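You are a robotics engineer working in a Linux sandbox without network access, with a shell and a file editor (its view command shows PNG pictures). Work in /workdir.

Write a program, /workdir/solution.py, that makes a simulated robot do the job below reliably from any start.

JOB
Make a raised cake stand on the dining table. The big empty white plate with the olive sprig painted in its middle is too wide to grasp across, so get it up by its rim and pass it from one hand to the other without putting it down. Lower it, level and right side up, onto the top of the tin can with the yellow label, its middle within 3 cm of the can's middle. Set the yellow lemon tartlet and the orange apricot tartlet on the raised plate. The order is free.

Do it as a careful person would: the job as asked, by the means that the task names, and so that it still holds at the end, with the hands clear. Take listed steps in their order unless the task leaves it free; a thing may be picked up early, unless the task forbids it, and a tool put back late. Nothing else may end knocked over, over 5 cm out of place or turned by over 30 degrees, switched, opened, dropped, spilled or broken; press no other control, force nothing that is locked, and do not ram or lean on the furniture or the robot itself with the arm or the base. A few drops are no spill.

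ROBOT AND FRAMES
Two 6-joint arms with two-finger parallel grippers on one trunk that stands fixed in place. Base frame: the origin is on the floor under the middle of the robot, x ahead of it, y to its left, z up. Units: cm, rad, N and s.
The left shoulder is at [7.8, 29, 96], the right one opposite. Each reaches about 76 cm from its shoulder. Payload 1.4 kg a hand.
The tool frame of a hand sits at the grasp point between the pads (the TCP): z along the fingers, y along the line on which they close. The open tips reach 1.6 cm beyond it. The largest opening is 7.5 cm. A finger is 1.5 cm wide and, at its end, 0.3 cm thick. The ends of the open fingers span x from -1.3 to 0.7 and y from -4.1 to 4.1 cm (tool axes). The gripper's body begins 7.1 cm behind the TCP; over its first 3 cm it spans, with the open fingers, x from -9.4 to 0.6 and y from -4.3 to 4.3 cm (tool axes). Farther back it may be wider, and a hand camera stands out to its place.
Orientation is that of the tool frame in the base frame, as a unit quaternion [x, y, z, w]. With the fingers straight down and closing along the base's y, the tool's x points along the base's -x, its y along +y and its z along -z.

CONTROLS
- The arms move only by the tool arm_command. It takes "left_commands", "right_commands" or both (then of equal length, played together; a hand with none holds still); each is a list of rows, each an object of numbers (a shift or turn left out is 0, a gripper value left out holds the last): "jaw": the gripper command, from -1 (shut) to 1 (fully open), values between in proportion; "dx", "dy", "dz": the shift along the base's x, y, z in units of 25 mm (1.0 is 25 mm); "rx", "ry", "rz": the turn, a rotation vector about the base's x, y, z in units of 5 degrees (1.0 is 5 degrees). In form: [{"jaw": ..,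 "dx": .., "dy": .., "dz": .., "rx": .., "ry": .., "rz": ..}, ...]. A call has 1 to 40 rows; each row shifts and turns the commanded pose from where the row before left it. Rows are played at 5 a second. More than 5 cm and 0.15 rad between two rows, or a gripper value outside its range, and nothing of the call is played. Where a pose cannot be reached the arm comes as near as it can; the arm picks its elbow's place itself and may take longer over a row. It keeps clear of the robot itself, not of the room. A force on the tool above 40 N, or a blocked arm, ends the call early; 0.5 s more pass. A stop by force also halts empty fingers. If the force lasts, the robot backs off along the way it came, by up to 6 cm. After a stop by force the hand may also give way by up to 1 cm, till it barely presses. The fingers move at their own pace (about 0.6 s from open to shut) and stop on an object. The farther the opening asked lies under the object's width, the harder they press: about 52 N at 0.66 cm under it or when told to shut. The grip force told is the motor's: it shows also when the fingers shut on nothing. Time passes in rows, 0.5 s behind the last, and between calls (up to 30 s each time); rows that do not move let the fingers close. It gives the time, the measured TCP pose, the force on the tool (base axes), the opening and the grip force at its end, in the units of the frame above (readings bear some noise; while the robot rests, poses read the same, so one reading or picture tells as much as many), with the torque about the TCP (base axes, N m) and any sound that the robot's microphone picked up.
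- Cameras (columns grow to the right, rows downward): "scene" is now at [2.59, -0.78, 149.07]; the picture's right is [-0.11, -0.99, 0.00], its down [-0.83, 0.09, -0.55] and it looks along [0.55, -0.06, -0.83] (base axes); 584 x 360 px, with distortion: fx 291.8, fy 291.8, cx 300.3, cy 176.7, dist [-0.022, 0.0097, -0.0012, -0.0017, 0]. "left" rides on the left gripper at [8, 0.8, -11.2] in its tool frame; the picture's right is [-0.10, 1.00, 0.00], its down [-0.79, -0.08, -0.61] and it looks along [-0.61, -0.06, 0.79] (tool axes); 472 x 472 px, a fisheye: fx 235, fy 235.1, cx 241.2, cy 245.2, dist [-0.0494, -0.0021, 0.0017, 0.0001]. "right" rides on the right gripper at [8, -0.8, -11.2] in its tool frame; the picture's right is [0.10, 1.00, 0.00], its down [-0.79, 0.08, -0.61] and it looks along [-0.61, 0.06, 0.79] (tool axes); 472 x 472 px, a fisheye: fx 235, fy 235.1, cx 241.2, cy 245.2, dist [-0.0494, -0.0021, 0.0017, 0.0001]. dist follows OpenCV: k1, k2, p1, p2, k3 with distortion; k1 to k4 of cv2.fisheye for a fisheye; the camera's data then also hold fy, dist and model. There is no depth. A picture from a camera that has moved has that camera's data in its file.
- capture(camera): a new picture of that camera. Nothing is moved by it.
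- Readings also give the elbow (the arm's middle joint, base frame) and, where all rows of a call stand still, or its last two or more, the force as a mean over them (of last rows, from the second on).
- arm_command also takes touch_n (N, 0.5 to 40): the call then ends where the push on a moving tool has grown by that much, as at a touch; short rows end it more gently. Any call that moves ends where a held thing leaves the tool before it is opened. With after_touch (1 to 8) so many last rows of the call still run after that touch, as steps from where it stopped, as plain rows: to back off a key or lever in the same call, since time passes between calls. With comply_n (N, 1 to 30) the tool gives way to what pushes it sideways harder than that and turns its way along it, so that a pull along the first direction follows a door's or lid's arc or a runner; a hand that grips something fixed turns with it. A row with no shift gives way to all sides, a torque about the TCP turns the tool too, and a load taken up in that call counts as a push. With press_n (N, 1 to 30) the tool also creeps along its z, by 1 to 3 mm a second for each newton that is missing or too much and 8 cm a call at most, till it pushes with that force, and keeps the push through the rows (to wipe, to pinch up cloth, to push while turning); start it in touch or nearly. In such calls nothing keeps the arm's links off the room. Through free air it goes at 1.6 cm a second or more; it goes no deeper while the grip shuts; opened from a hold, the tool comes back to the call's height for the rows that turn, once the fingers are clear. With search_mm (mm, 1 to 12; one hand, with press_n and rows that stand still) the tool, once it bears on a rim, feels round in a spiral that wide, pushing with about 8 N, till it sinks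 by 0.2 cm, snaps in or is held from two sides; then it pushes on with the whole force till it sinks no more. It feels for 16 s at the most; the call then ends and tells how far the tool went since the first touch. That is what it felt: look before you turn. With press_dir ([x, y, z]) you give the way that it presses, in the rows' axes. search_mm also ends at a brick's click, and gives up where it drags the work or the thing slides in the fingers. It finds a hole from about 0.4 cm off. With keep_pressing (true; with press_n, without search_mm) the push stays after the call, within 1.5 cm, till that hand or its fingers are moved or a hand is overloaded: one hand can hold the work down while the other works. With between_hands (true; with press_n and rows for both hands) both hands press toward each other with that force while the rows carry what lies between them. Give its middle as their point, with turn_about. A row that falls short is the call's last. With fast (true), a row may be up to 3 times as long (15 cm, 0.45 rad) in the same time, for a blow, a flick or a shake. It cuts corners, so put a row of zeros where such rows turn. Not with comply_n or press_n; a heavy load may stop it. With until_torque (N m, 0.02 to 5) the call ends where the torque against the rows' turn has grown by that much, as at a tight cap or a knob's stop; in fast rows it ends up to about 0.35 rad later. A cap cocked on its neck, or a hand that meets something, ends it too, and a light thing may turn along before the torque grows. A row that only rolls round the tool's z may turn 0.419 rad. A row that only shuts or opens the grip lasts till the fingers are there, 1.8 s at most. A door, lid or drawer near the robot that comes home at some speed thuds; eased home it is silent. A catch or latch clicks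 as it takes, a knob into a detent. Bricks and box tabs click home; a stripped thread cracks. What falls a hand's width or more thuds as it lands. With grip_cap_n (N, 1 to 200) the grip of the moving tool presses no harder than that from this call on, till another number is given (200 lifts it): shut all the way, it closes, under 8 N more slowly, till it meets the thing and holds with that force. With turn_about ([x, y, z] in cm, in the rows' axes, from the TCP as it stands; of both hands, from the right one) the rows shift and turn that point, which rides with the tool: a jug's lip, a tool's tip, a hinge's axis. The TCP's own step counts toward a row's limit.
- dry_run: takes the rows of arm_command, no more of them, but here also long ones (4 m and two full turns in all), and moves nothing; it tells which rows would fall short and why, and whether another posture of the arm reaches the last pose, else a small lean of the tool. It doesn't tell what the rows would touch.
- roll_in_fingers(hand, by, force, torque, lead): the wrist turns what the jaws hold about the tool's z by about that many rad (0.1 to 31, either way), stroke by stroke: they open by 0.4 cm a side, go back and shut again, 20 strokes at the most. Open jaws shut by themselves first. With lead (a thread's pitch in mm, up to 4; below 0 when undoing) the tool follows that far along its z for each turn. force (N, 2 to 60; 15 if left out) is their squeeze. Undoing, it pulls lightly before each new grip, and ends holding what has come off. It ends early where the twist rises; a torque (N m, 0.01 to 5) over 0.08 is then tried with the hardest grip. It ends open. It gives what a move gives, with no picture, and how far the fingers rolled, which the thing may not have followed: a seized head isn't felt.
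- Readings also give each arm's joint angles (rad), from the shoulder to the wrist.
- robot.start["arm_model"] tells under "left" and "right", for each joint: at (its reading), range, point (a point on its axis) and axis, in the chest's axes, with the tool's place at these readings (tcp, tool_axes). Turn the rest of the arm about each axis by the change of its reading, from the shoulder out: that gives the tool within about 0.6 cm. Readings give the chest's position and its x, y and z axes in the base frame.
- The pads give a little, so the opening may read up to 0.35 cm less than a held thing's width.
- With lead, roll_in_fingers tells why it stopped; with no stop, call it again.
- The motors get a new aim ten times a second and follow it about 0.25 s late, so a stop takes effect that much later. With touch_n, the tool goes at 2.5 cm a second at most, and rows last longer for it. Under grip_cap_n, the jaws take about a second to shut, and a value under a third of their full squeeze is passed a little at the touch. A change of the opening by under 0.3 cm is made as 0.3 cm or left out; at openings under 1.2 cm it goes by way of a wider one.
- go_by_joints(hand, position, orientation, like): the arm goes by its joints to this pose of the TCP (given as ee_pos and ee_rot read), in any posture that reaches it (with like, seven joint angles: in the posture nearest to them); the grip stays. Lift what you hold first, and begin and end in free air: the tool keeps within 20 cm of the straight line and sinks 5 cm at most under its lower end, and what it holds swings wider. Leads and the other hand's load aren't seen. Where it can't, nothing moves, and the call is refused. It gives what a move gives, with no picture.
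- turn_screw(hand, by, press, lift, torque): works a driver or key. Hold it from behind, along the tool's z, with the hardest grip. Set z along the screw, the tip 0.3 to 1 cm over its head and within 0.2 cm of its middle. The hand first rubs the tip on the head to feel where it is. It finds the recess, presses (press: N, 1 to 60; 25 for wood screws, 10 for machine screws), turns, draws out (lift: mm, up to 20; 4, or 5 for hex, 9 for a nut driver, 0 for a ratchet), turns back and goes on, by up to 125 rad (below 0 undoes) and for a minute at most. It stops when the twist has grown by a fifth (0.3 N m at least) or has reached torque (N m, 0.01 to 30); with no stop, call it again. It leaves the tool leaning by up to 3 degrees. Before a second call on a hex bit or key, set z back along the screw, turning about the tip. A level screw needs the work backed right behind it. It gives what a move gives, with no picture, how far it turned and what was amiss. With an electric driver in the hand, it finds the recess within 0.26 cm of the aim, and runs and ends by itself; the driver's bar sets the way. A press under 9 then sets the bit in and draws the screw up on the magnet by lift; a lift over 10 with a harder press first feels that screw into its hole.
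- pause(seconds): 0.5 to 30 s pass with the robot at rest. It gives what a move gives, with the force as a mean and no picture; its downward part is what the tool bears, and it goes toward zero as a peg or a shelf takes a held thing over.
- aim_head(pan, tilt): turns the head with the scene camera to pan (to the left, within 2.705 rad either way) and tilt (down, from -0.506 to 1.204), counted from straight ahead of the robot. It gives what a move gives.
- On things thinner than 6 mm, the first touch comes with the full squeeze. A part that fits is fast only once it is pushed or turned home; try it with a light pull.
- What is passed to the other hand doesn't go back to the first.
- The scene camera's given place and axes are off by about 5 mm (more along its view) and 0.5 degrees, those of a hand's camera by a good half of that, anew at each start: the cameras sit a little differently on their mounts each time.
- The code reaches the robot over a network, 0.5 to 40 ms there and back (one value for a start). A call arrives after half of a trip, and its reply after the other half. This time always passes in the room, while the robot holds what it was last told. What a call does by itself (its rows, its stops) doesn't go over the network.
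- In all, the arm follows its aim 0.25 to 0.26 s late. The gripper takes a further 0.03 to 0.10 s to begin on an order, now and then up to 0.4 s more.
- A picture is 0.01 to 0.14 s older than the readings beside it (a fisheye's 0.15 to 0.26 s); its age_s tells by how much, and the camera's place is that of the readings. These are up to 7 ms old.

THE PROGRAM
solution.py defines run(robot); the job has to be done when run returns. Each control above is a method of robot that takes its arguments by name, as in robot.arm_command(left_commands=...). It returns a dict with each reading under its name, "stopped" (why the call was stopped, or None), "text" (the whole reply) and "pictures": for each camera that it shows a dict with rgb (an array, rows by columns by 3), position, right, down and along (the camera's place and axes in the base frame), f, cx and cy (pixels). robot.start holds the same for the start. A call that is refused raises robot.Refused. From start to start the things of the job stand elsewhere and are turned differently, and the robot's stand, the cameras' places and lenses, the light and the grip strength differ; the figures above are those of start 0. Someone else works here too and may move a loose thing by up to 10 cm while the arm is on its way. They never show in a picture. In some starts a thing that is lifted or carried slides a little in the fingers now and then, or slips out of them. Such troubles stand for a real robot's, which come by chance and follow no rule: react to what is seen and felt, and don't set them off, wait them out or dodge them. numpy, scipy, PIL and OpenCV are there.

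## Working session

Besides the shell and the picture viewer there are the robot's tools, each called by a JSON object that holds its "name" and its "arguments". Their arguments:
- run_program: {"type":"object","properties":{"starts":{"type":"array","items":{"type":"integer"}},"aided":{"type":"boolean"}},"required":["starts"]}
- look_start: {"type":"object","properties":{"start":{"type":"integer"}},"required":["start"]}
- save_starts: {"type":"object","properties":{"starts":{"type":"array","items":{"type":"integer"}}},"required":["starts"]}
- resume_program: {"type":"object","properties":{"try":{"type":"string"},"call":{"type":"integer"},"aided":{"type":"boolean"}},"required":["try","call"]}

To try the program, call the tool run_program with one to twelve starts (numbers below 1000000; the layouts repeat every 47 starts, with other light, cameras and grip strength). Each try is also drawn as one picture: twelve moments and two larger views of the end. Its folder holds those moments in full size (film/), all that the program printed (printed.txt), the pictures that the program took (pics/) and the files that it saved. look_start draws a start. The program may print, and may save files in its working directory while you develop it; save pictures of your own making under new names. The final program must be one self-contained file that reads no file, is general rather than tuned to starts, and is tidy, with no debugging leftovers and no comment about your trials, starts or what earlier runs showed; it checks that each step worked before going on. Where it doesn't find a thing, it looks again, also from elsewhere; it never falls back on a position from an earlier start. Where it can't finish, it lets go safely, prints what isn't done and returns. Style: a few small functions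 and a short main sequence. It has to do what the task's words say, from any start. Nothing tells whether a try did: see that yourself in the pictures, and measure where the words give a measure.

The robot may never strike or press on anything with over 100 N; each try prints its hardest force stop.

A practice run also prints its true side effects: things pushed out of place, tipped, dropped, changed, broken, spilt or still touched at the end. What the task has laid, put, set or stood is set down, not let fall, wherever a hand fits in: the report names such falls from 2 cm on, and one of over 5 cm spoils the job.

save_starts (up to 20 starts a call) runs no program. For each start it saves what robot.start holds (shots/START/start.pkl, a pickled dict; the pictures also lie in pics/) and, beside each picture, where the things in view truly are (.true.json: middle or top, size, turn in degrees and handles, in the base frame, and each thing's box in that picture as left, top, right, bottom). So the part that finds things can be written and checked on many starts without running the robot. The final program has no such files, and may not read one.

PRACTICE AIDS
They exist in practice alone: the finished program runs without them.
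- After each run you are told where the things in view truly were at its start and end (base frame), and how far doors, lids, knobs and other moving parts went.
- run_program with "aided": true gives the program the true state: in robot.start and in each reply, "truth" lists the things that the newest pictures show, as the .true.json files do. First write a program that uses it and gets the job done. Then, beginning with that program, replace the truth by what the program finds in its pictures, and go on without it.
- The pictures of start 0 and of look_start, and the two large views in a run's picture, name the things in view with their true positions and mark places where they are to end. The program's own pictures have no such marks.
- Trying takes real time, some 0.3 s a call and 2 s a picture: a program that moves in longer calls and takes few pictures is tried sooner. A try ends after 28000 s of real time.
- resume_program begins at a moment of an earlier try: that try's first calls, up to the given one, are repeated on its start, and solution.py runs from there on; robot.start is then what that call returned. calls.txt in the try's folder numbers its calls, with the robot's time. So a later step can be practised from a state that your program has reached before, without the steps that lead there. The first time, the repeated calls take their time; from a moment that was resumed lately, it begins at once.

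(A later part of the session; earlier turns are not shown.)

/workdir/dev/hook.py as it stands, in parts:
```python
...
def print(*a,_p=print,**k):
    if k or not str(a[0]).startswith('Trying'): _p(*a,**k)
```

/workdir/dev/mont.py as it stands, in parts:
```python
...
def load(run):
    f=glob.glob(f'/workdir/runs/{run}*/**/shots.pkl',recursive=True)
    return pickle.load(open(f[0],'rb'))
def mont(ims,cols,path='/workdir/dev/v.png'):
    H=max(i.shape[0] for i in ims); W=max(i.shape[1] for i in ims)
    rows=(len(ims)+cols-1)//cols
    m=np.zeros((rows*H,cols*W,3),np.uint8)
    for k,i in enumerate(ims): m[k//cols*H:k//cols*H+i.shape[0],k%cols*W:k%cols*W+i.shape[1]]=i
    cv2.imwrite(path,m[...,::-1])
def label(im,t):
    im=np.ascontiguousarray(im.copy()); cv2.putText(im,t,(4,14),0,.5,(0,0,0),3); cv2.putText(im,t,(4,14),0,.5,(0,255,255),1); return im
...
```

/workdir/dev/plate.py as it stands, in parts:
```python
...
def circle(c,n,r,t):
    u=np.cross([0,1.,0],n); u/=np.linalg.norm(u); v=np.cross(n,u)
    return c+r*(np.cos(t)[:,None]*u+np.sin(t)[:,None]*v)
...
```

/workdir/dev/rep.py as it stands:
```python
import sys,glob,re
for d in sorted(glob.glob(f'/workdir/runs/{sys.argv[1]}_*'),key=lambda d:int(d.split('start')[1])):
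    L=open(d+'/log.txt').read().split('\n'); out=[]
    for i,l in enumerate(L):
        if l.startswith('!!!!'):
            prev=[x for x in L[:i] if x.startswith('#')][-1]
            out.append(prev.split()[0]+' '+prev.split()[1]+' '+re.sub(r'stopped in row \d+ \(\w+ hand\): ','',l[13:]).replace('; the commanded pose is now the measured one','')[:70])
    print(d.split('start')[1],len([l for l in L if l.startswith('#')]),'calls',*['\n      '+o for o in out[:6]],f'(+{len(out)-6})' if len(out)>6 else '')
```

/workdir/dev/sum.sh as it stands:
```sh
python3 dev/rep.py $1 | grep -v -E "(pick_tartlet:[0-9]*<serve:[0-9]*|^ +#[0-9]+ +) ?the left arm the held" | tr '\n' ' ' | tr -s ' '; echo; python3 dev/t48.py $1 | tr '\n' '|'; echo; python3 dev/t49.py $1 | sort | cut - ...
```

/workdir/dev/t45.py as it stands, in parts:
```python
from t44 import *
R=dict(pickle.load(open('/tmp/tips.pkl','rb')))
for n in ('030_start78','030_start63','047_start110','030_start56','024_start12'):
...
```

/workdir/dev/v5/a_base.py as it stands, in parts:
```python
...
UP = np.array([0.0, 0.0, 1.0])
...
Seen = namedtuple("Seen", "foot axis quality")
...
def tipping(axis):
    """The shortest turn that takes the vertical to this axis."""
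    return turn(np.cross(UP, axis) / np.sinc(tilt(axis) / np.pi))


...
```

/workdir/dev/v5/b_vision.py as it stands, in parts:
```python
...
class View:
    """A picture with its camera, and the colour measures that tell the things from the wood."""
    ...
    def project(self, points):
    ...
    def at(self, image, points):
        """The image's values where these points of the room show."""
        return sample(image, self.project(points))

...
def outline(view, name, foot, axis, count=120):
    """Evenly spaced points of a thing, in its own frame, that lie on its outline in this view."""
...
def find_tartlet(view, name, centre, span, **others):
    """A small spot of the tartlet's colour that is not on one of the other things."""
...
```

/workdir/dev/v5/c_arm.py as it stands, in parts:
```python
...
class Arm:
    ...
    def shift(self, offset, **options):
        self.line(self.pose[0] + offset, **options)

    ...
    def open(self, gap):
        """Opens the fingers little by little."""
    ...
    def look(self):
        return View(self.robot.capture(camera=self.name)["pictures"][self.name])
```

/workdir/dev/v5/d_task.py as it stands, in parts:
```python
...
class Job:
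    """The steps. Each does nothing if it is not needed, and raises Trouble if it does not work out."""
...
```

```bash
cd /workdir && cat dev/x.sh; cat dev/x10.py; cat dev/off.py; cat dev/t49.py; sh dev/sum.sh 070 | grep lem
```

```text
#!/bin/sh
# experiment: src code + given run()
cd /workdir; cat src/a_base.py src/b_vision.py src/c_arm.py src/d_task.py "$1" dev/hook.py > solution.py
def run(robot):
    job=Job(robot); arm=job.left; job.table=76.5
    def show(t):
        v=arm.look(); p,A=arm.pose
        e=find_tartlet(v,'lemon',p+0.55*A[:,2]-1.55*UP,1.6)
        print(t,job.readings['clock'],e and np.round((e.foot+1.53*UP-p)@A,2).tolist(),arm.gap,arm.squeeze)
    show('gripped'); g=arm.pose; heading=direction(arm.base,STATION)
    arm.line(*over(g,17),speed=8); show('up')
    axes=turn((heading-direction(np.zeros(3),g[1][:,2]))*UP)@g[1]
    arm.line(job.above(STATION,CARRY_HEIGHT+10)-22*bearing(heading-0.4),axes,speed=14); show('beside')
    for i in range(4): job.readings.update(robot.pause(seconds=2)); show('wait')
    arm.line(np.array([50,2,103.]),axes); show('over')
import sys; sys.path.insert(0,'/workdir/dev')
from mont import *
exec(''.join(open(f'/workdir/src/{n}.py').read() for n in ('a_base','b_vision','c_arm','d_task')))
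np.set_printoptions(precision=1, suppress=True, linewidth=200)
_r={'chest position':[0,0,96]}
Lf,Rt=Arm(None,'left',_r),Arm(None,'right',_r)
import re,glob,sys,numpy as np
vec=lambda s:np.array(s.split(),float)
for d in sorted(sum([glob.glob(f'runs/{r}_*') for r in sys.argv[1:]],[])):
    T={}; fits=[]; nips=[]; before=None
    for l in open(d+'/log.txt'):
        m=re.match(r'\s+fit (lemon|apricot) \[(.*?)\].*q(.*)',l)
        if m: name=m[1]; fits[-1].append((float(m[3]),vec(m[2])))
        if 'PIC' in l and ' left' in l: fits.append([])
        m=re.match(r'#\d+ pick_tartlet.* l \[(.*?)\] \[(.*?)\].* g([34]\.\d+) (\d+)N',l)
        if m and float(m[3])<4.7:
            if not nips: before=dict(T); pos=vec(m[1]); h=np.radians(vec(m[2])[0])
            nips.append(f'{m[3]}/{m[4]}')
        for k,v in re.findall(r'\[(lem|apr) \[(.*?)\]',l): T[k]=vec(v)
        if nips and 'PIC' in l:
            u=np.array([np.cos(h),np.sin(h),0]); k=name[:3]; F=[max(f,key=lambda x:x[0]) for f in fits if f][-2:]
            print(k,d[5:].replace('start',''),f'pushed {(T[k]-before[k])@u:4.1f} fit1-fit2 {(F[0][1]-F[1][1])@u:4.1f} {(F[0][1]-F[1][1])[2]:4.1f} q {F[0][0]} {F[1][0]} fit2-true {(F[1][1]-before[k])@u:4.1f} {F[1][1][2]-76.5:4.1f} tcp-fit2 {(pos-F[1][1])@u:4.1f} {(pos-F[1][1])[2]:.1f}',*nips); nips=[]
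2026 177 calls #45 raise_tartlet:881<place_tartlet:889 the left arm the held thing left the tool 2054 136 calls 2055 151 calls #40 pick_tartlet:866<serve:906 the lemon tartlet is not where it was 2056 144 calls 2057 175 calls #19 scoop:713<lift_plate:764 the right arm the force on the tool passed its limit at 40 N (the read #37 scoop:713<lift_plate:764 the right arm the force on the tool passed its limit at 44 N (the read 2058 130 calls 2059 138 calls 2060 143 calls #69 pick_tartlet:866<serve:906 the apricot tartlet is not where it was 2061 142 calls 2062 139 calls 2063 236 calls #42 pick_tartlet:873<serve:906 the fingers get no hold on the lemon tartlet #61 raise_tartlet:881<place_tartlet:889 the left arm the held thing left the tool #107 pick_tartlet:866<serve:906 the lemon tartlet is not where it was #125 raise_tartlet:885<place_tartlet:889 the left arm the held thing left the tool #161 spot_tartlet:839<pick_tartlet:858 the lemon tartlet is not to be seen 2064 200 calls #38 pick_tartlet:866<serve:906 the lemon tartlet is not where it was #56 raise_tartlet:881<place_tartlet:889 the left arm the held thing left the tool 
lem 070_2026 pushed -0.0 fit1-fit2  0.1  0.0 q 0.82 0.78 fit2-true  0.1  0.4 tcp-fit2  0.1 1.9 4.43/4
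lem 070_2026 pushed -0.0 fit1-fit2  0.2 -0.1 q 0.71 0.74 fit2-true  0.2  0.4 tcp-fit2  0.5 1.8 4.29/5
lem 070_2054 pushed -0.0 fit1-fit2  0.6 -0.7 q 0.72 0.65 fit2-true -0.3 -0.1 tcp-fit2  0.5 1.6 4.29/5
lem 070_2055 pushed  0.2 fit1-fit2  0.3 -0.1 q 0.65 0.69 fit2-true  0.4  0.6 tcp-fit2  0.1 1.9 4.31/8
lem 070_2056 pushed  0.1 fit1-fit2 -1.0 -0.2 q 0.72 0.77 fit2-true  0.7 -1.4 tcp-fit2 -0.5 2.0 4.32/6
lem 070_2057 pushed  0.0 fit1-fit2  0.7  0.2 q 0.72 0.57 fit2-true  0.5  1.3 tcp-fit2  0.3 2.0 4.29/5
lem 070_2058 pushed -0.0 fit1-fit2 -0.1  0.1 q 0.85 0.83 fit2-true -0.2  0.5 tcp-fit2  0.1 1.8 4.33/7
lem 070_2059 pushed -0.1 fit1-fit2 -0.1 -0.5 q 0.85 0.7 fit2-true  1.0 -0.8 tcp-fit2 -0.2 2.1 4.29/5
lem 070_2060 pushed -0.0 fit1-fit2  0.4 -0.3 q 0.67 0.82 fit2-true -0.3  0.3 tcp-fit2  0.1 1.7 4.3/5
lem 070_2061 pushed  0.0 fit1-fit2 -0.2 -0.7 q 0.77 0.76 fit2-true  0.5 -1.4 tcp-fit2 -0.1 2.0 4.29/5
lem 070_2062 pushed  0.0 fit1-fit2  0.4 -0.5 q 0.74 0.75 fit2-true  0.1  0.1 tcp-fit2  0.0 1.8 4.32/5
lem 070_2063 pushed  0.0 fit1-fit2  0.7  0.1 q 0.75 0.77 fit2-true  0.4  2.0 tcp-fit2  0.4 2.1 4.16/3
lem 070_2063 pushed -0.0 fit1-fit2  0.3  0.2 q 0.82 0.68 fit2-true  0.5  2.1 tcp-fit2  0.1 1.8 4.22/7
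lem 070_2064 pushed -0.0 fit1-fit2 -0.7  0.3 q 0.72 0.6 fit2-true  0.8 -0.7 tcp-fit2 -0.7 2.4 4.27/8
lem 070_2064 pushed -0.1 fit1-fit2  0.4 -0.7 q 0.82 0.66 fit2-true  0.7 -0.4 tcp-fit2 -0.4 2.4 4.32/6
```

```bash
cd /workdir && cat > dev/x13.py <<'EOF'
def run(robot):
    job=Job(robot); arm=job.left; job.table=76.5
    def show(t):
        v=arm.look(); p,A=arm.pose
        e=find_tartlet(v,'lemon',p+0.3*A[:,2]-1.8*UP,2.4)
        print(t,np.round(p,2).tolist(),e and (np.round(p-e.foot,2).tolist(),round(e.quality,2)),job.readings['left_wrist_force'],arm.gap,arm.squeeze)
    show('at')
    for i in range(5):
        arm.shift(-0.4*UP,speed=3); show('down')
EOF
sh dev/x.sh dev/x13.py; grep -n -E "pick_tartlet:87[23]" runs/070_start20{26,64,58}/log.txt | cut -c1-200
```

```text
runs/070_start2026/log.txt:73:#41 pick_tartlet:872<serve:906 t56 l [48.7 24.2 78.8] [-8 44  0] F[-4  0  2] g7.5 0N 
runs/070_start2026/log.txt:74:#42 pick_tartlet:872<serve:906 t58 l [48.9 24.3 78.6] [-8 44  0] F[-3  0  2] g7.5 0N 
runs/070_start2026/log.txt:75:#43 pick_tartlet:873<serve:906 t63 l [49.1 24.3 78.7] [-8 43  0] F[-2  0  2] g4.29 5N 
runs/070_start2026/log.txt:138:#80 pick_tartlet:872<serve:906 t117 l [47.5 24.4 78.8] [-8 44  0] F[-3  0  2] g7.46 0N 
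runs/070_start2026/log.txt:139:#81 pick_tartlet:873<serve:906 t122 l [47.6 24.5 78.8] [-9 44  0] F[-3  0  1] g4.43 4N 
runs/070_start2026/log.txt:200:#116 pick_tartlet:872<serve:906 t169 l [56.2 24.9 79.2] [-5 45  0] F[-5  0  2] g7.5 0N 
runs/070_start2026/log.txt:201:#117 pick_tartlet:872<serve:906 t170 l [56.9 24.8 79.7] [-5 44  0] F[-4  1  1] g7.5 0N 
runs/070_start2026/log.txt:202:#118 pick_tartlet:873<serve:906 t173 l [56.9 24.8 79.8] [-5 44  0] F[ 0  0 -1] g4.22 1N stopped in row 8 (left hand): the held thing left the tool; the commanded pose is
runs/070_start2064/log.txt:102:#53 pick_tartlet:872<serve:906 t85 l [59.4  1.2 78.4] [-33  44   0] F[-4  2  1] g7.49 0N 
runs/070_start2064/log.txt:103:#54 pick_tartlet:873<serve:906 t90 l [59.7  1.2 78.5] [-33  44   0] F[-2  0  1] g4.32 6N 
runs/070_start2064/log.txt:198:#104 pick_tartlet:872<serve:906 t158 l [57.7  1.8 78.2] [-29  45   0] F[-2  0  1] g7.49 0N 
runs/070_start2064/log.txt:199:#105 pick_tartlet:873<serve:906 t163 l [58.   1.8 78.2] [-29  44   0] F[-3  0  2] g4.27 8N 
runs/070_start2064/log.txt:272:#145 pick_tartlet:872<serve:906 t219 l [60.2 20.6 79.4] [-9 44  0] F[-4  0  2] g7.46 0N 
runs/070_start2064/log.txt:273:#146 pick_tartlet:872<serve:906 t221 l [60.3 20.9 79.4] [-9 44  0] F[-5  0  3] g7.46 0N 
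runs/070_start2064/log.txt:274:#147 pick_tartlet:873<serve:906 t223 l [60.4 20.9 79.4] [-9 44  0] F[-3  1  2] g4.08 1N stopped in row 7 (left hand): the held thing left the tool; the commanded pose is
runs/070_start2058/log.txt:67:#36 pick_tartlet:872<serve:906 t50 l [50.7 16.9 78.8] [-16  44   0] F[-7  2  5] g7.5 0N 
runs/070_start2058/log.txt:68:#37 pick_tartlet:872<serve:906 t51 l [51.2 16.7 78.9] [-16  43   0] F[-2  0  3] g7.5 0N 
runs/070_start2058/log.txt:69:#38 pick_tartlet:873<serve:906 t56 l [51.1 16.7 78.8] [-16  44   0] F[-2  2  1] g4.33 7N 
runs/070_start2058/log.txt:134:#72 pick_tartlet:872<serve:906 t107 l [73.1 18.8 80.3] [-9 34  0] F[-8  2  1] g7.5 0N 
runs/070_start2058/log.txt:135:#73 pick_tartlet:873<serve:906 t110 l [73.1 18.9 80.4] [-9 34  0] F[0 0 1] g4.22 2N stopped in row 8 (left hand): the held thing left the tool; the commanded pose is now
```

{"name": "resume_program", "arguments": {"try": "070_start2063", "call": 58, "aided": true}}

```text
start 2063: the program ran to its end; ended at 99 s after 11 calls; force stops 0; side effects: dinner plate is still touched; picture: runs/071_start2063/film.png
truly, at the start (base frame, cm): dinner plate middle [54.1, -41.0, 77.4], turned -24.0 degrees; can of fruit middle [68.5, 0.4, 82.2], turned 88.0 degrees; lemon tartlet middle [52.3, 11.0, 78.1], turned 115.0 degrees; apricot tartlet middle [58.2, 24.0, 78.8], turned 71.0 degrees
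truly, at the end (base frame, cm): dinner plate middle [54.0, -40.8, 98.9], turned -34.0 degrees; can of fruit middle [68.5, 0.4, 82.2], turned 88.0 degrees; lemon tartlet middle [51.6, 11.7, 78.1], turned 113.0 degrees; apricot tartlet middle [58.2, 24.0, 78.8], turned 71.0 degrees; wire napkin holder middle [83.0, 44.5, 81.1], turned 166.0 degrees
at [51.88, 10.88, 80.51] ([0.45, -0.13, 2.17], np.float64(0.57)) [-2.2, 0.5, 1.6] 7.49 0.1
down [51.92, 10.87, 80.11] ([0.99, -0.26, 1.61], np.float64(0.51)) [-3.2, 1.2, 1.9] 7.49 0.1
down [52.0, 10.82, 79.76] ([0.84, -0.26, 1.4], np.float64(0.62)) [-1.8, 0.9, 1.7] 7.49 0.0
down [52.09, 10.76, 79.57] ([0.94, -0.29, 1.24], np.float64(0.56)) [-2.9, 1.4, 2.6] 7.49 0.1
down [52.19, 10.72, 79.53] ([1.0, -0.34, 1.27], np.float64(0.56)) [-2.8, 1.1, 4.5] 7.49 0.2
down [52.22, 10.68, 79.5] ([1.13, -0.38, 1.27], np.float64(0.57)) [-2.9, 1.7, 5.2] 7.49 0.0
```

```bash
cd /workdir/dev && cat mont.py && cat > t70.py <<'EOF'
from off import *
ims=[]
for run in sys.argv[1:]:
    S=pickle.load(open(glob.glob(f'/workdir/runs/{run}*/shots.pkl')[0],'rb'))
    for i,s in enumerate(S):
        v=View(s['pic']); im=s['pic']['rgb'].copy()
        im=cv2.resize(im[130:290,130:350],None,fx=3,fy=3,interpolation=cv2.INTER_CUBIC)
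        for name,seen,args,k in s.get('fits',[])[-1:]:
            e=Seen(*seen)
            for p in v.project(outline(v,name,e.foot,e.axis,60)@tipping(e.axis).T+e.foot): cv2.circle(im,tuple(map(int,np.round((p-[130,130]+0.33)*3))),1,(255,0,0),-1)
        ims.append(label(im,f"{run} {i}"))
mont(ims,3)
EOF
python3 t70.py 071
```

```text
import sys,pickle,cv2,numpy as np,glob
def load(run):
    f=glob.glob(f'/workdir/runs/{run}*/**/shots.pkl',recursive=True)
    return pickle.load(open(f[0],'rb'))
def mont(ims,cols,path='/workdir/dev/v.png'):
    H=max(i.shape[0] for i in ims); W=max(i.shape[1] for i in ims)
    rows=(len(ims)+cols-1)//cols
    m=np.zeros((rows*H,cols*W,3),np.uint8)
    for k,i in enumerate(ims): m[k//cols*H:k//cols*H+i.shape[0],k%cols*W:k%cols*W+i.shape[1]]=i
    cv2.imwrite(path,m[...,::-1])
def label(im,t):
    im=np.ascontiguousarray(im.copy()); cv2.putText(im,t,(4,14),0,.5,(0,0,0),3); cv2.putText(im,t,(4,14),0,.5,(0,255,255),1); return im
if __name__=='__main__':
    S=load(sys.argv[1]); idx=[int(a) for a in sys.argv[2:]] or range(len(S))
    ims=[]
    for i in idx:
        s=S[i]; im=s['pic']['rgb']
        if s['cam']=='scene': im=im[:,56:528]
        ims.append(label(im,f"{i} {s['cam']} {s['tag']}"))
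    mont(ims,3)
```

View /workdir/dev/v.png

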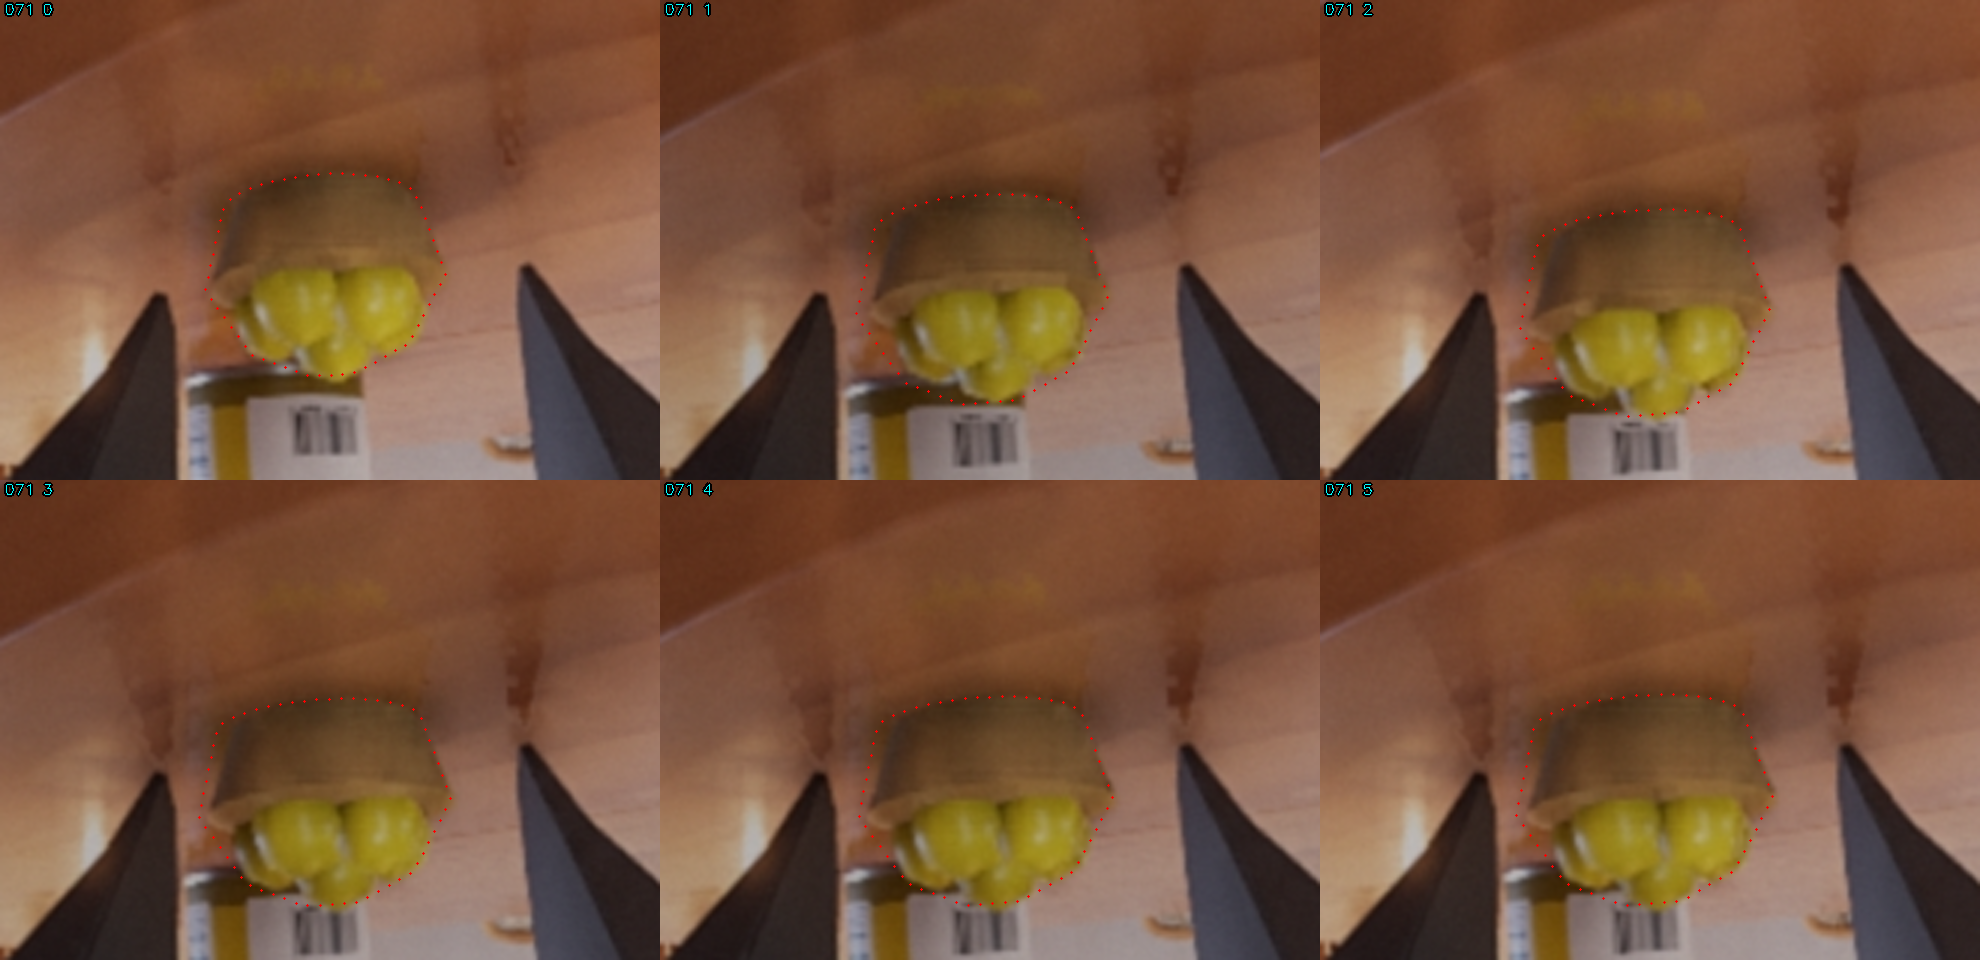

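```bash
cd /workdir/dev && cat > t71.py <<'EOF'
from off import *
ims=[]
cam,tag=sys.argv[1:3]
for d in sorted(sum([glob.glob(f'/workdir/runs/{r}_*') for r in sys.argv[3:]],[])):
    S=pickle.load(open(d+'/shots.pkl','rb'))
    s=[s for s in S if s['cam']==cam and tag in s['tag']][0]
    v=View(s['pic']); im=s['pic']['rgb'].copy(); st=s['state']
    p,A=np.array(st[cam+'_ee_pos']),Rotation.from_quat(st[cam+'_ee_rot']).as_matrix(); g=st[cam+'_finger_gap']
    c=v.project(p+A@[0,0,1.6]).round().astype(int)-[80,30]
    im=cv2.resize(im[c[1]:c[1]+90,c[0]:c[0]+160],None,fx=3,fy=3,interpolation=cv2.INTER_CUBIC)
    for sd in (1,-1):
      for q in ([0,g/2*sd,1.6],[0.7,g/2*sd,1.6],[-1.3,g/2*sd,1.6],[0,g/2*sd,0]):
        cv2.circle(im,tuple(map(int,np.round((v.project(p+A@q)-c+0.33)*3))),2,(255,0,0),-1)
    print(d[-4:],((v.place-p)@A).round(2).tolist(),v.centre,v.focal)
    ims.append(label(im,d[-4:]))
mont(ims,4)
EOF
python3 t71.py left pick_tartlet 070
```

```text
2026 [7.94, 0.83, -11.09] [241.2 245.2] [235.  235.1]
2054 [7.94, 0.85, -11.11] [241.2 245.2] [235.  235.1]
2055 [7.92, 0.83, -11.13] [241.2 245.2] [235.  235.1]
2056 [7.9, 0.82, -11.13] [241.2 245.2] [235.  235.1]
2057 [7.91, 0.84, -11.09] [241.2 245.2] [235.  235.1]
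2058 [7.94, 0.77, -11.12] [241.2 245.2] [235.  235.1]
2059 [7.89, 0.8, -11.09] [241.2 245.2] [235.  235.1]
2060 [7.94, 0.82, -11.08] [241.2 245.2] [235.  235.1]
2061 [7.94, 0.81, -11.08] [241.2 245.2] [235.  235.1]
2062 [7.9, 0.83, -11.1] [241.2 245.2] [235.  235.1]
2063 [7.9, 0.82, -11.1] [241.2 245.2] [235.  235.1]
2064 [7.91, 0.84, -11.12] [241.2 245.2] [235.  235.1]
```

View /workdir/dev/v.png

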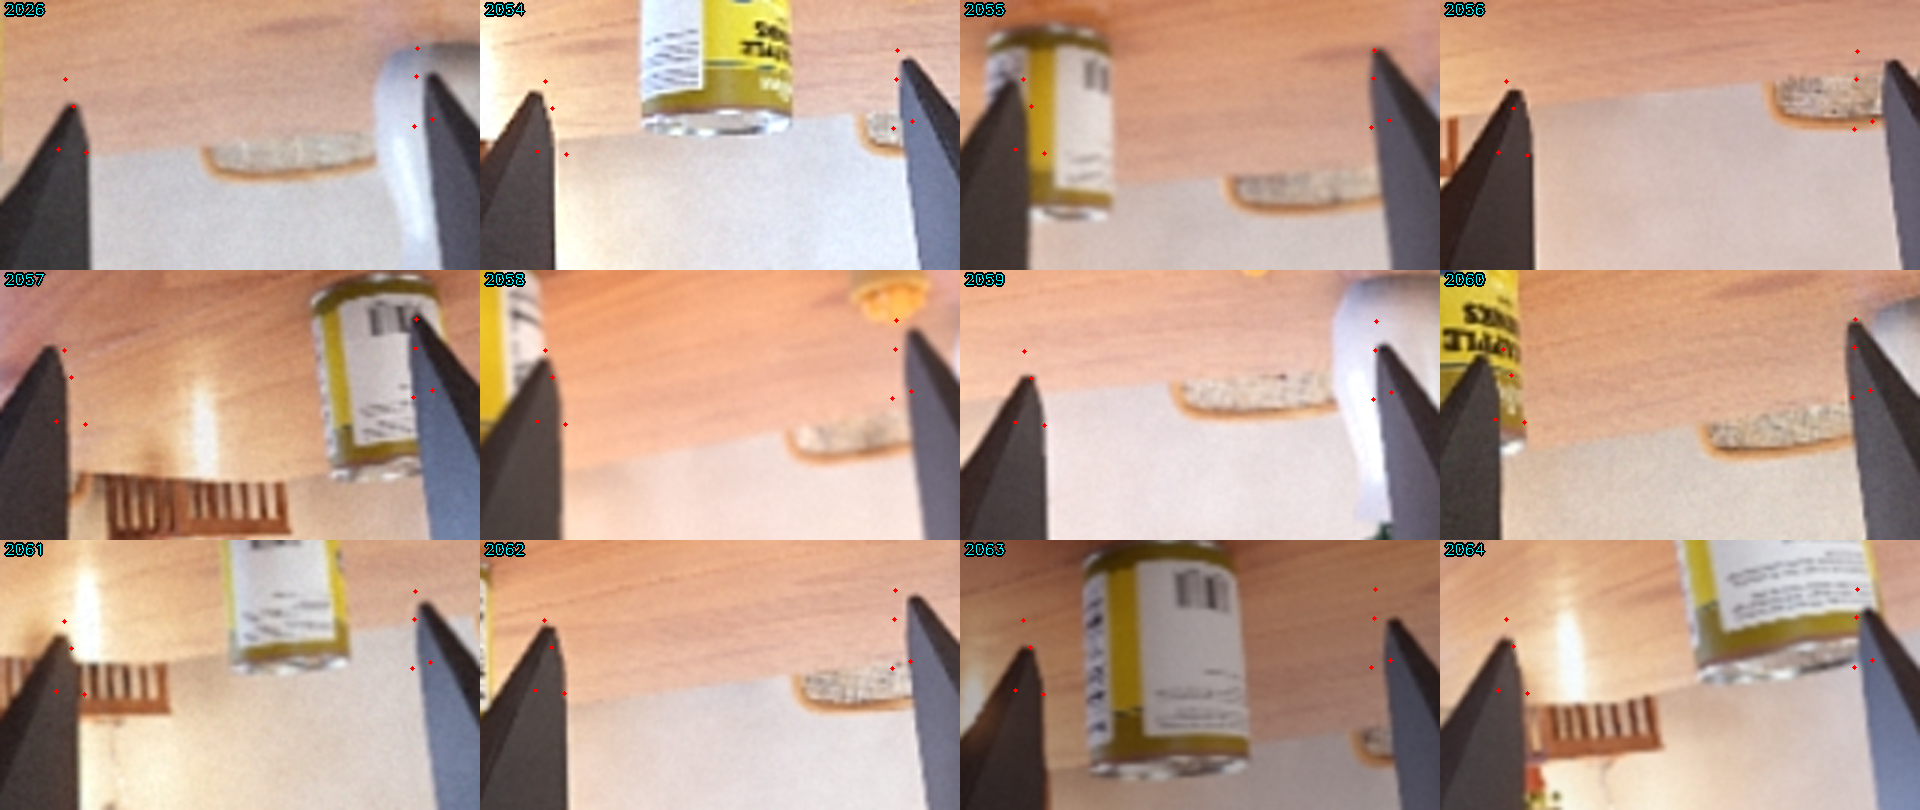

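```bash
cd /workdir/dev && cat > t72.py <<'EOF'
from off import *
from scipy.optimize import minimize
D=[]
for d in sorted(sum([glob.glob(f'/workdir/runs/{r}_*') for r in ('059','064','065','070','048')],[])):
    S=pickle.load(open(d+'/shots.pkl','rb'))
    for s in S:
        if s['cam']!='scene' and s['state'][s['cam']+'_finger_gap']>2.5 and not 'place_tartlet' in s['tag'] and any(t in s['tag'] for t in ('scoop','pick_tartlet','take_rim')):
            st,cam=s['state'],s['cam']
            D.append(dict(run=d[-13:],cam=cam,tag=s['tag'],pic=s['pic'],p=np.array(st[cam+'_ee_pos']),A=Rotation.from_quat(st[cam+'_ee_rot']).as_matrix(),g=st[cam+'_finger_gap']))
pickle.dump(D,open('/tmp/tips.pkl','wb')); print(len(D))
EOF
python3 t72.py; cat > t73.py <<'EOF'
from off import *
from scipy.optimize import minimize
D=pickle.load(open('/tmp/tips.pkl','rb'))
def pts(F,gap,w=0.1):
    tip,inner,outer=F+[0,gap/2,0]
    edge=np.vstack([np.linspace(tip,inner,8),np.linspace(tip,outer,8)])
    out=np.repeat([(0,-w,0),(0,w,0)],8,0).astype(float); out[[0,8]]=(w*1.3,0,w*1.0)
    m=[1,-1,1]
    return np.vstack([edge,edge*m]),np.vstack([out,out*m])
def contrast(v,d,F,shifts,w=0.1):
    e,o=pts(F,d['g'],w); L=v.L
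    f=lambda q: v.at(L,d['p']+(q-shifts[:,None])@d['A'].T)
    return np.clip(f(e+o)-f(e-o),-0.2,0.8).mean(1)
def est(v,d,F):
    sh=np.zeros(3)
    for step,w in ((0.16,0.2),(0.04,0.1)):
        shifts=sh+step*np.array(list(product(range(-6,7),repeat=3)))
        c=contrast(v,d,F,shifts,w); sh=shifts[c.argmax()]
    return sh,c.max()
def mk(d):
    v=View(d['pic']); v.L=np.log(v.rgb[...,0]*0+cv2.GaussianBlur(v.rgb[...,0],(0,0),0.7)+12); return v
if __name__=='__main__':
    sel={}
    for d in D:
        if 'pick_tartlet' in d['tag']: sel.setdefault(d['run'],d)
    sel=list(sel.values()); V=[mk(d) for d in sel]
    F=np.array([(0.35,0.15,1.6),(-2.0,0,0.5),(0.4,0.7,-1.5)])
    mkF=lambda x: np.array([(x[0],x[1],1.6),(-1.8,x[2],0.5),(0.4,x[3],-1.5)])
    x=np.array([0.35,0.15,0,0.7])
    for it in range(5):
        E=[est(v,d,mkF(x)) for v,d in zip(V,sel)]; S=np.array([e[0] for e in E]); print(x.round(3).tolist(),S.mean(0).round(2).tolist(),S.std(0).round(2).tolist(),np.mean([e[1] for e in E]))
        S-=S.mean(0)
        x=minimize(lambda x:-np.mean([contrast(v,d,mkF(x),s[None])[0] for v,d,s in zip(V,sel,S)]),x,method='Nelder-Mead',options=dict(initial_simplex=np.vstack([x,x+0.15*np.eye(4)]),maxfev=150)).x
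    ims=[]
    for v,d in list(zip(V,sel))[-12:]:
        sh,c=est(v,d,mkF(x)); p,A=d['p'],d['A']
        c0=v.project(p+A@[0,0,1.6]).round().astype(int)-[100,30]
        im=cv2.resize(d['pic']['rgb'][c0[1]:c0[1]+90,c0[0]:c0[0]+200],None,fx=3,fy=3,interpolation=cv2.INTER_CUBIC)
        for q in pts(mkF(x),d['g'])[0]: cv2.circle(im,tuple(map(int,np.round((v.project(p+A@(q-sh))-c0+0.33)*3))),1,(255,0,0),-1)
        ims.append(label(im,d['run']+str(sh.round(2).tolist())))
    mont(ims,3)
EOF
time python3 t73.py
```

```text
Traceback (most recent call last):
  File "/workdir/dev/t72.py", line 5, in <module>
    S=pickle.load(open(d+'/shots.pkl','rb'))
                  ~~~~^^^^^^^^^^^^^^^^^^^^^
FileNotFoundError: [Errno 2] No such file or directory: '/workdir/runs/048_start1001/shots.pkl'
Traceback (most recent call last):
  File "/workdir/dev/t73.py", line 25, in <module>
    if 'pick_tartlet' in d['tag']: sel.setdefault(d['run'],d)
                         ~^^^^^^^
TypeError: tuple indices must be integers or slices, not str

real	0m0.802s
user	0m0.536s
sys	0m0.059s
```

View /workdir/dev/v.png

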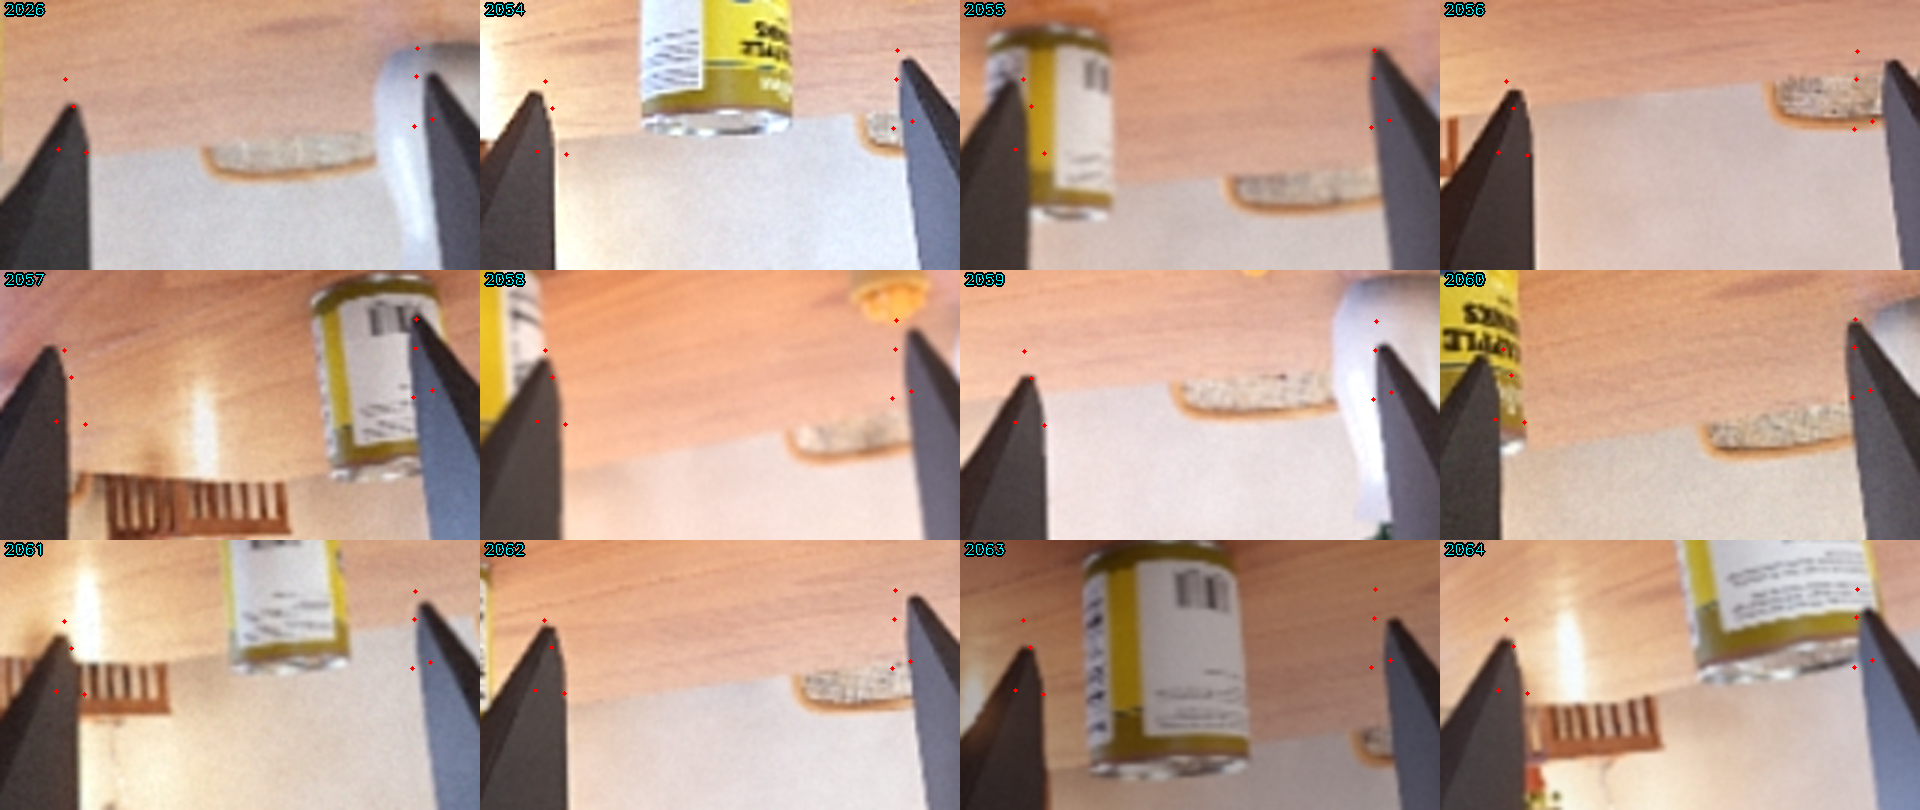

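```bash
cd /workdir/dev && sed -i "s/,'048'//" t72.py && python3 t72.py && time python3 t73.py
```

```text
682
[0.35, 0.15, 0.0, 0.7] [-0.18, -0.01, -0.0] [0.28, 0.2, 0.23] 0.6133435
[0.501, 0.138, 0.01, 0.932] [-0.01, -0.0, 0.02] [0.28, 0.21, 0.22] 0.61825997
[0.496, 0.143, 0.013, 0.933] [0.0, -0.0, -0.01] [0.27, 0.21, 0.22] 0.6182256
[0.496, 0.141, 0.011, 0.936] [0.0, -0.0, -0.01] [0.27, 0.21, 0.22] 0.6183145
[0.494, 0.141, 0.009, 0.936] [0.0, -0.0, -0.01] [0.27, 0.21, 0.23] 0.61820847
real	0m13.785s
user	0m11.776s
sys	0m0.365s
```

View /workdir/dev/v.png

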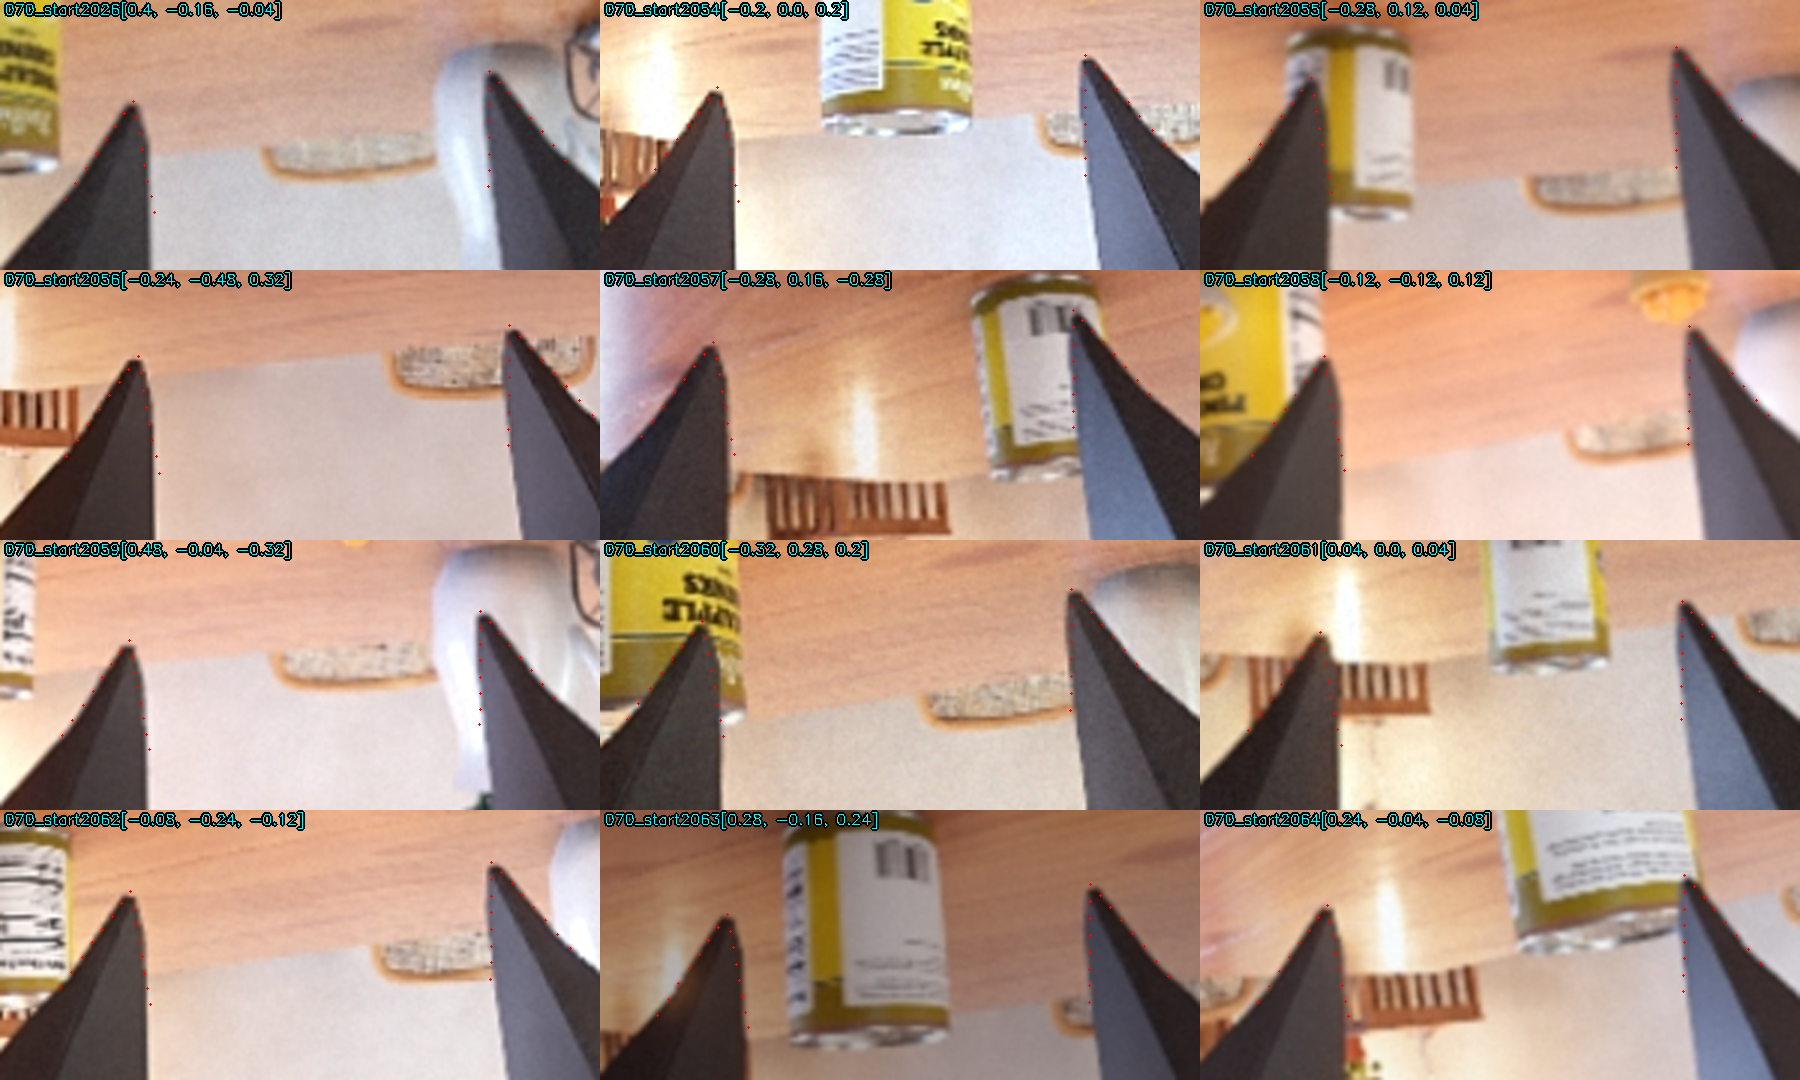

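```bash
cd /workdir/dev && cat > t74.py <<'EOF'
from t73 import *
import time
F=np.array([(0.5,0.14,1.6),(-1.8,0,0.5),(0.4,0.93,-1.5)])
R={}
t=time.time()
for d in D:
    sh,c=est(mk(d),d,F); R.setdefault((d['run'],d['cam']),[]).append((*sh,c,d['g']))
print((time.time()-t)/len(D))
# camera axes: down (-.79,0,-.61), along (-.61,0,.79)
M=np.array([[-.79,0,-.61],[0,1,0],[-.61,0,.79]]).T
dev={}
for k,v in R.items():
    v=np.array(v); m=np.median(v[:,:3],0)
    for r in v: dev.setdefault((k[1],round(r[4])),[]).append((*((r[:3]-m)@M),r[3]))
    if k[0][:3]=='070': print(k,(m@M).round(2).tolist(),np.abs((v[:,:3]-m)@M).max(0).round(2).tolist(),v[:,3].min().round(2))
for k,v in dev.items():
    v=np.array(v); print(k,len(v),v.mean(0).round(2).tolist(),v.std(0).round(2).tolist(),np.abs(v).max(0).round(2).tolist(),v[:,3].min())
for cam in ('left','right'):
    a=np.array([np.median(np.array(v)[:,:3],0) for k,v in R.items() if k[1]==cam])@M; print(cam,a.mean(0).round(2).tolist(),a.std(0).round(2).tolist(),np.abs(a).max(0).round(2).tolist())
EOF
python3 t74.py
```

```text
0.046668439666546685
('070_start2026', 'right') [-0.25, 0.24, 0.72] [0.12, 0.16, 0.61] 0.4
('070_start2026', 'left') [-0.35, -0.16, -0.27] [0.06, 0.04, 0.08] 0.52
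('070_start2054', 'right') [-0.05, -0.16, 0.46] [0.07, 0.12, 0.55] 0.36
('070_start2054', 'left') [0.0, 0.0, 0.26] [0.06, 0.04, 0.06] 0.52
('070_start2055', 'right') [0.12, 0.16, -0.49] [0.23, 0.28, 1.87] 0.42
('070_start2055', 'left') [0.17, 0.08, 0.18] [0.06, 0.04, 0.06] 0.48
('070_start2056', 'right') [-0.02, 0.28, 0.49] [0.14, 0.08, 0.64] 0.43
('070_start2056', 'left') [0.02, -0.48, 0.37] [0.03, 0.04, 0.06] 0.53
('070_start2057', 'right') [-0.04, 0.0, 0.67] [0.15, 0.08, 0.3] 0.43
('070_start2057', 'left') [0.35, 0.16, 0.07] [0.03, 0.04, 0.09] 0.53
('070_start2058', 'right') [0.08, 0.32, -0.24] [0.14, 0.12, 1.1] 0.4
('070_start2058', 'left') [-0.03, -0.2, 0.23] [0.04, 0.08, 0.12] 0.5
('070_start2059', 'right') [0.02, 0.0, 0.17] [0.07, 0.24, 1.32] 0.33
('070_start2059', 'left') [-0.2, -0.08, -0.46] [0.07, 0.04, 0.15] 0.52
('070_start2060', 'right') [-0.43, 0.28, 0.17] [0.04, 0.04, 0.34] 0.38
('070_start2060', 'left') [0.1, 0.2, 0.33] [0.06, 0.08, 0.11] 0.54
('070_start2061', 'right') [0.01, -0.04, 0.71] [0.03, 0.04, 0.23] 0.38
('070_start2061', 'left') [-0.06, -0.04, -0.05] [0.04, 0.04, 0.12] 0.55
('070_start2062', 'right') [-0.1, 0.36, -0.33] [0.12, 0.08, 1.07] 0.4
('070_start2062', 'left') [0.12, -0.28, 0.04] [0.03, 0.04, 0.06] 0.49
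('070_start2063', 'right') [-0.15, 0.08, 0.19] [0.16, 0.16, 0.99] 0.41
('070_start2063', 'left') [-0.37, -0.16, 0.02] [0.07, 0.08, 0.15] 0.52
('070_start2064', 'right') [-0.02, -0.28, -0.17] [0.2, 0.2, 0.96] 0.4
('070_start2064', 'left') [-0.14, -0.02, -0.18] [0.05, 0.06, 0.12] 0.52
('right', 3) 269 [0.01, 0.01, 0.04, 0.52] [0.07, 0.08, 0.46, 0.1] [0.23, 0.44, 1.93, 0.73] 0.3266541361808777
('left', 8) 146 [0.01, 0.02, 0.01, 0.62] [0.03, 0.02, 0.05, 0.04] [0.11, 0.08, 0.21, 0.68] 0.5002263188362122
('left', 6) 82 [-0.01, -0.01, -0.01, 0.55] [0.06, 0.03, 0.13, 0.04] [0.32, 0.16, 0.81, 0.64] 0.4391573667526245
('left', 5) 66 [-0.02, -0.02, -0.01, 0.55] [0.03, 0.02, 0.06, 0.04] [0.08, 0.08, 0.15, 0.63] 0.46093422174453735
('left', 7) 119 [-0.0, 0.0, 0.02, 0.62] [0.03, 0.02, 0.07, 0.05] [0.11, 0.06, 0.27, 0.7] 0.4331015348434448
left [-0.01, -0.02, -0.0] [0.19, 0.2, 0.3] [0.46, 0.64, 0.81]
right [-0.05, 0.12, 0.3] [0.16, 0.19, 0.38] [0.43, 0.52, 0.99]
```

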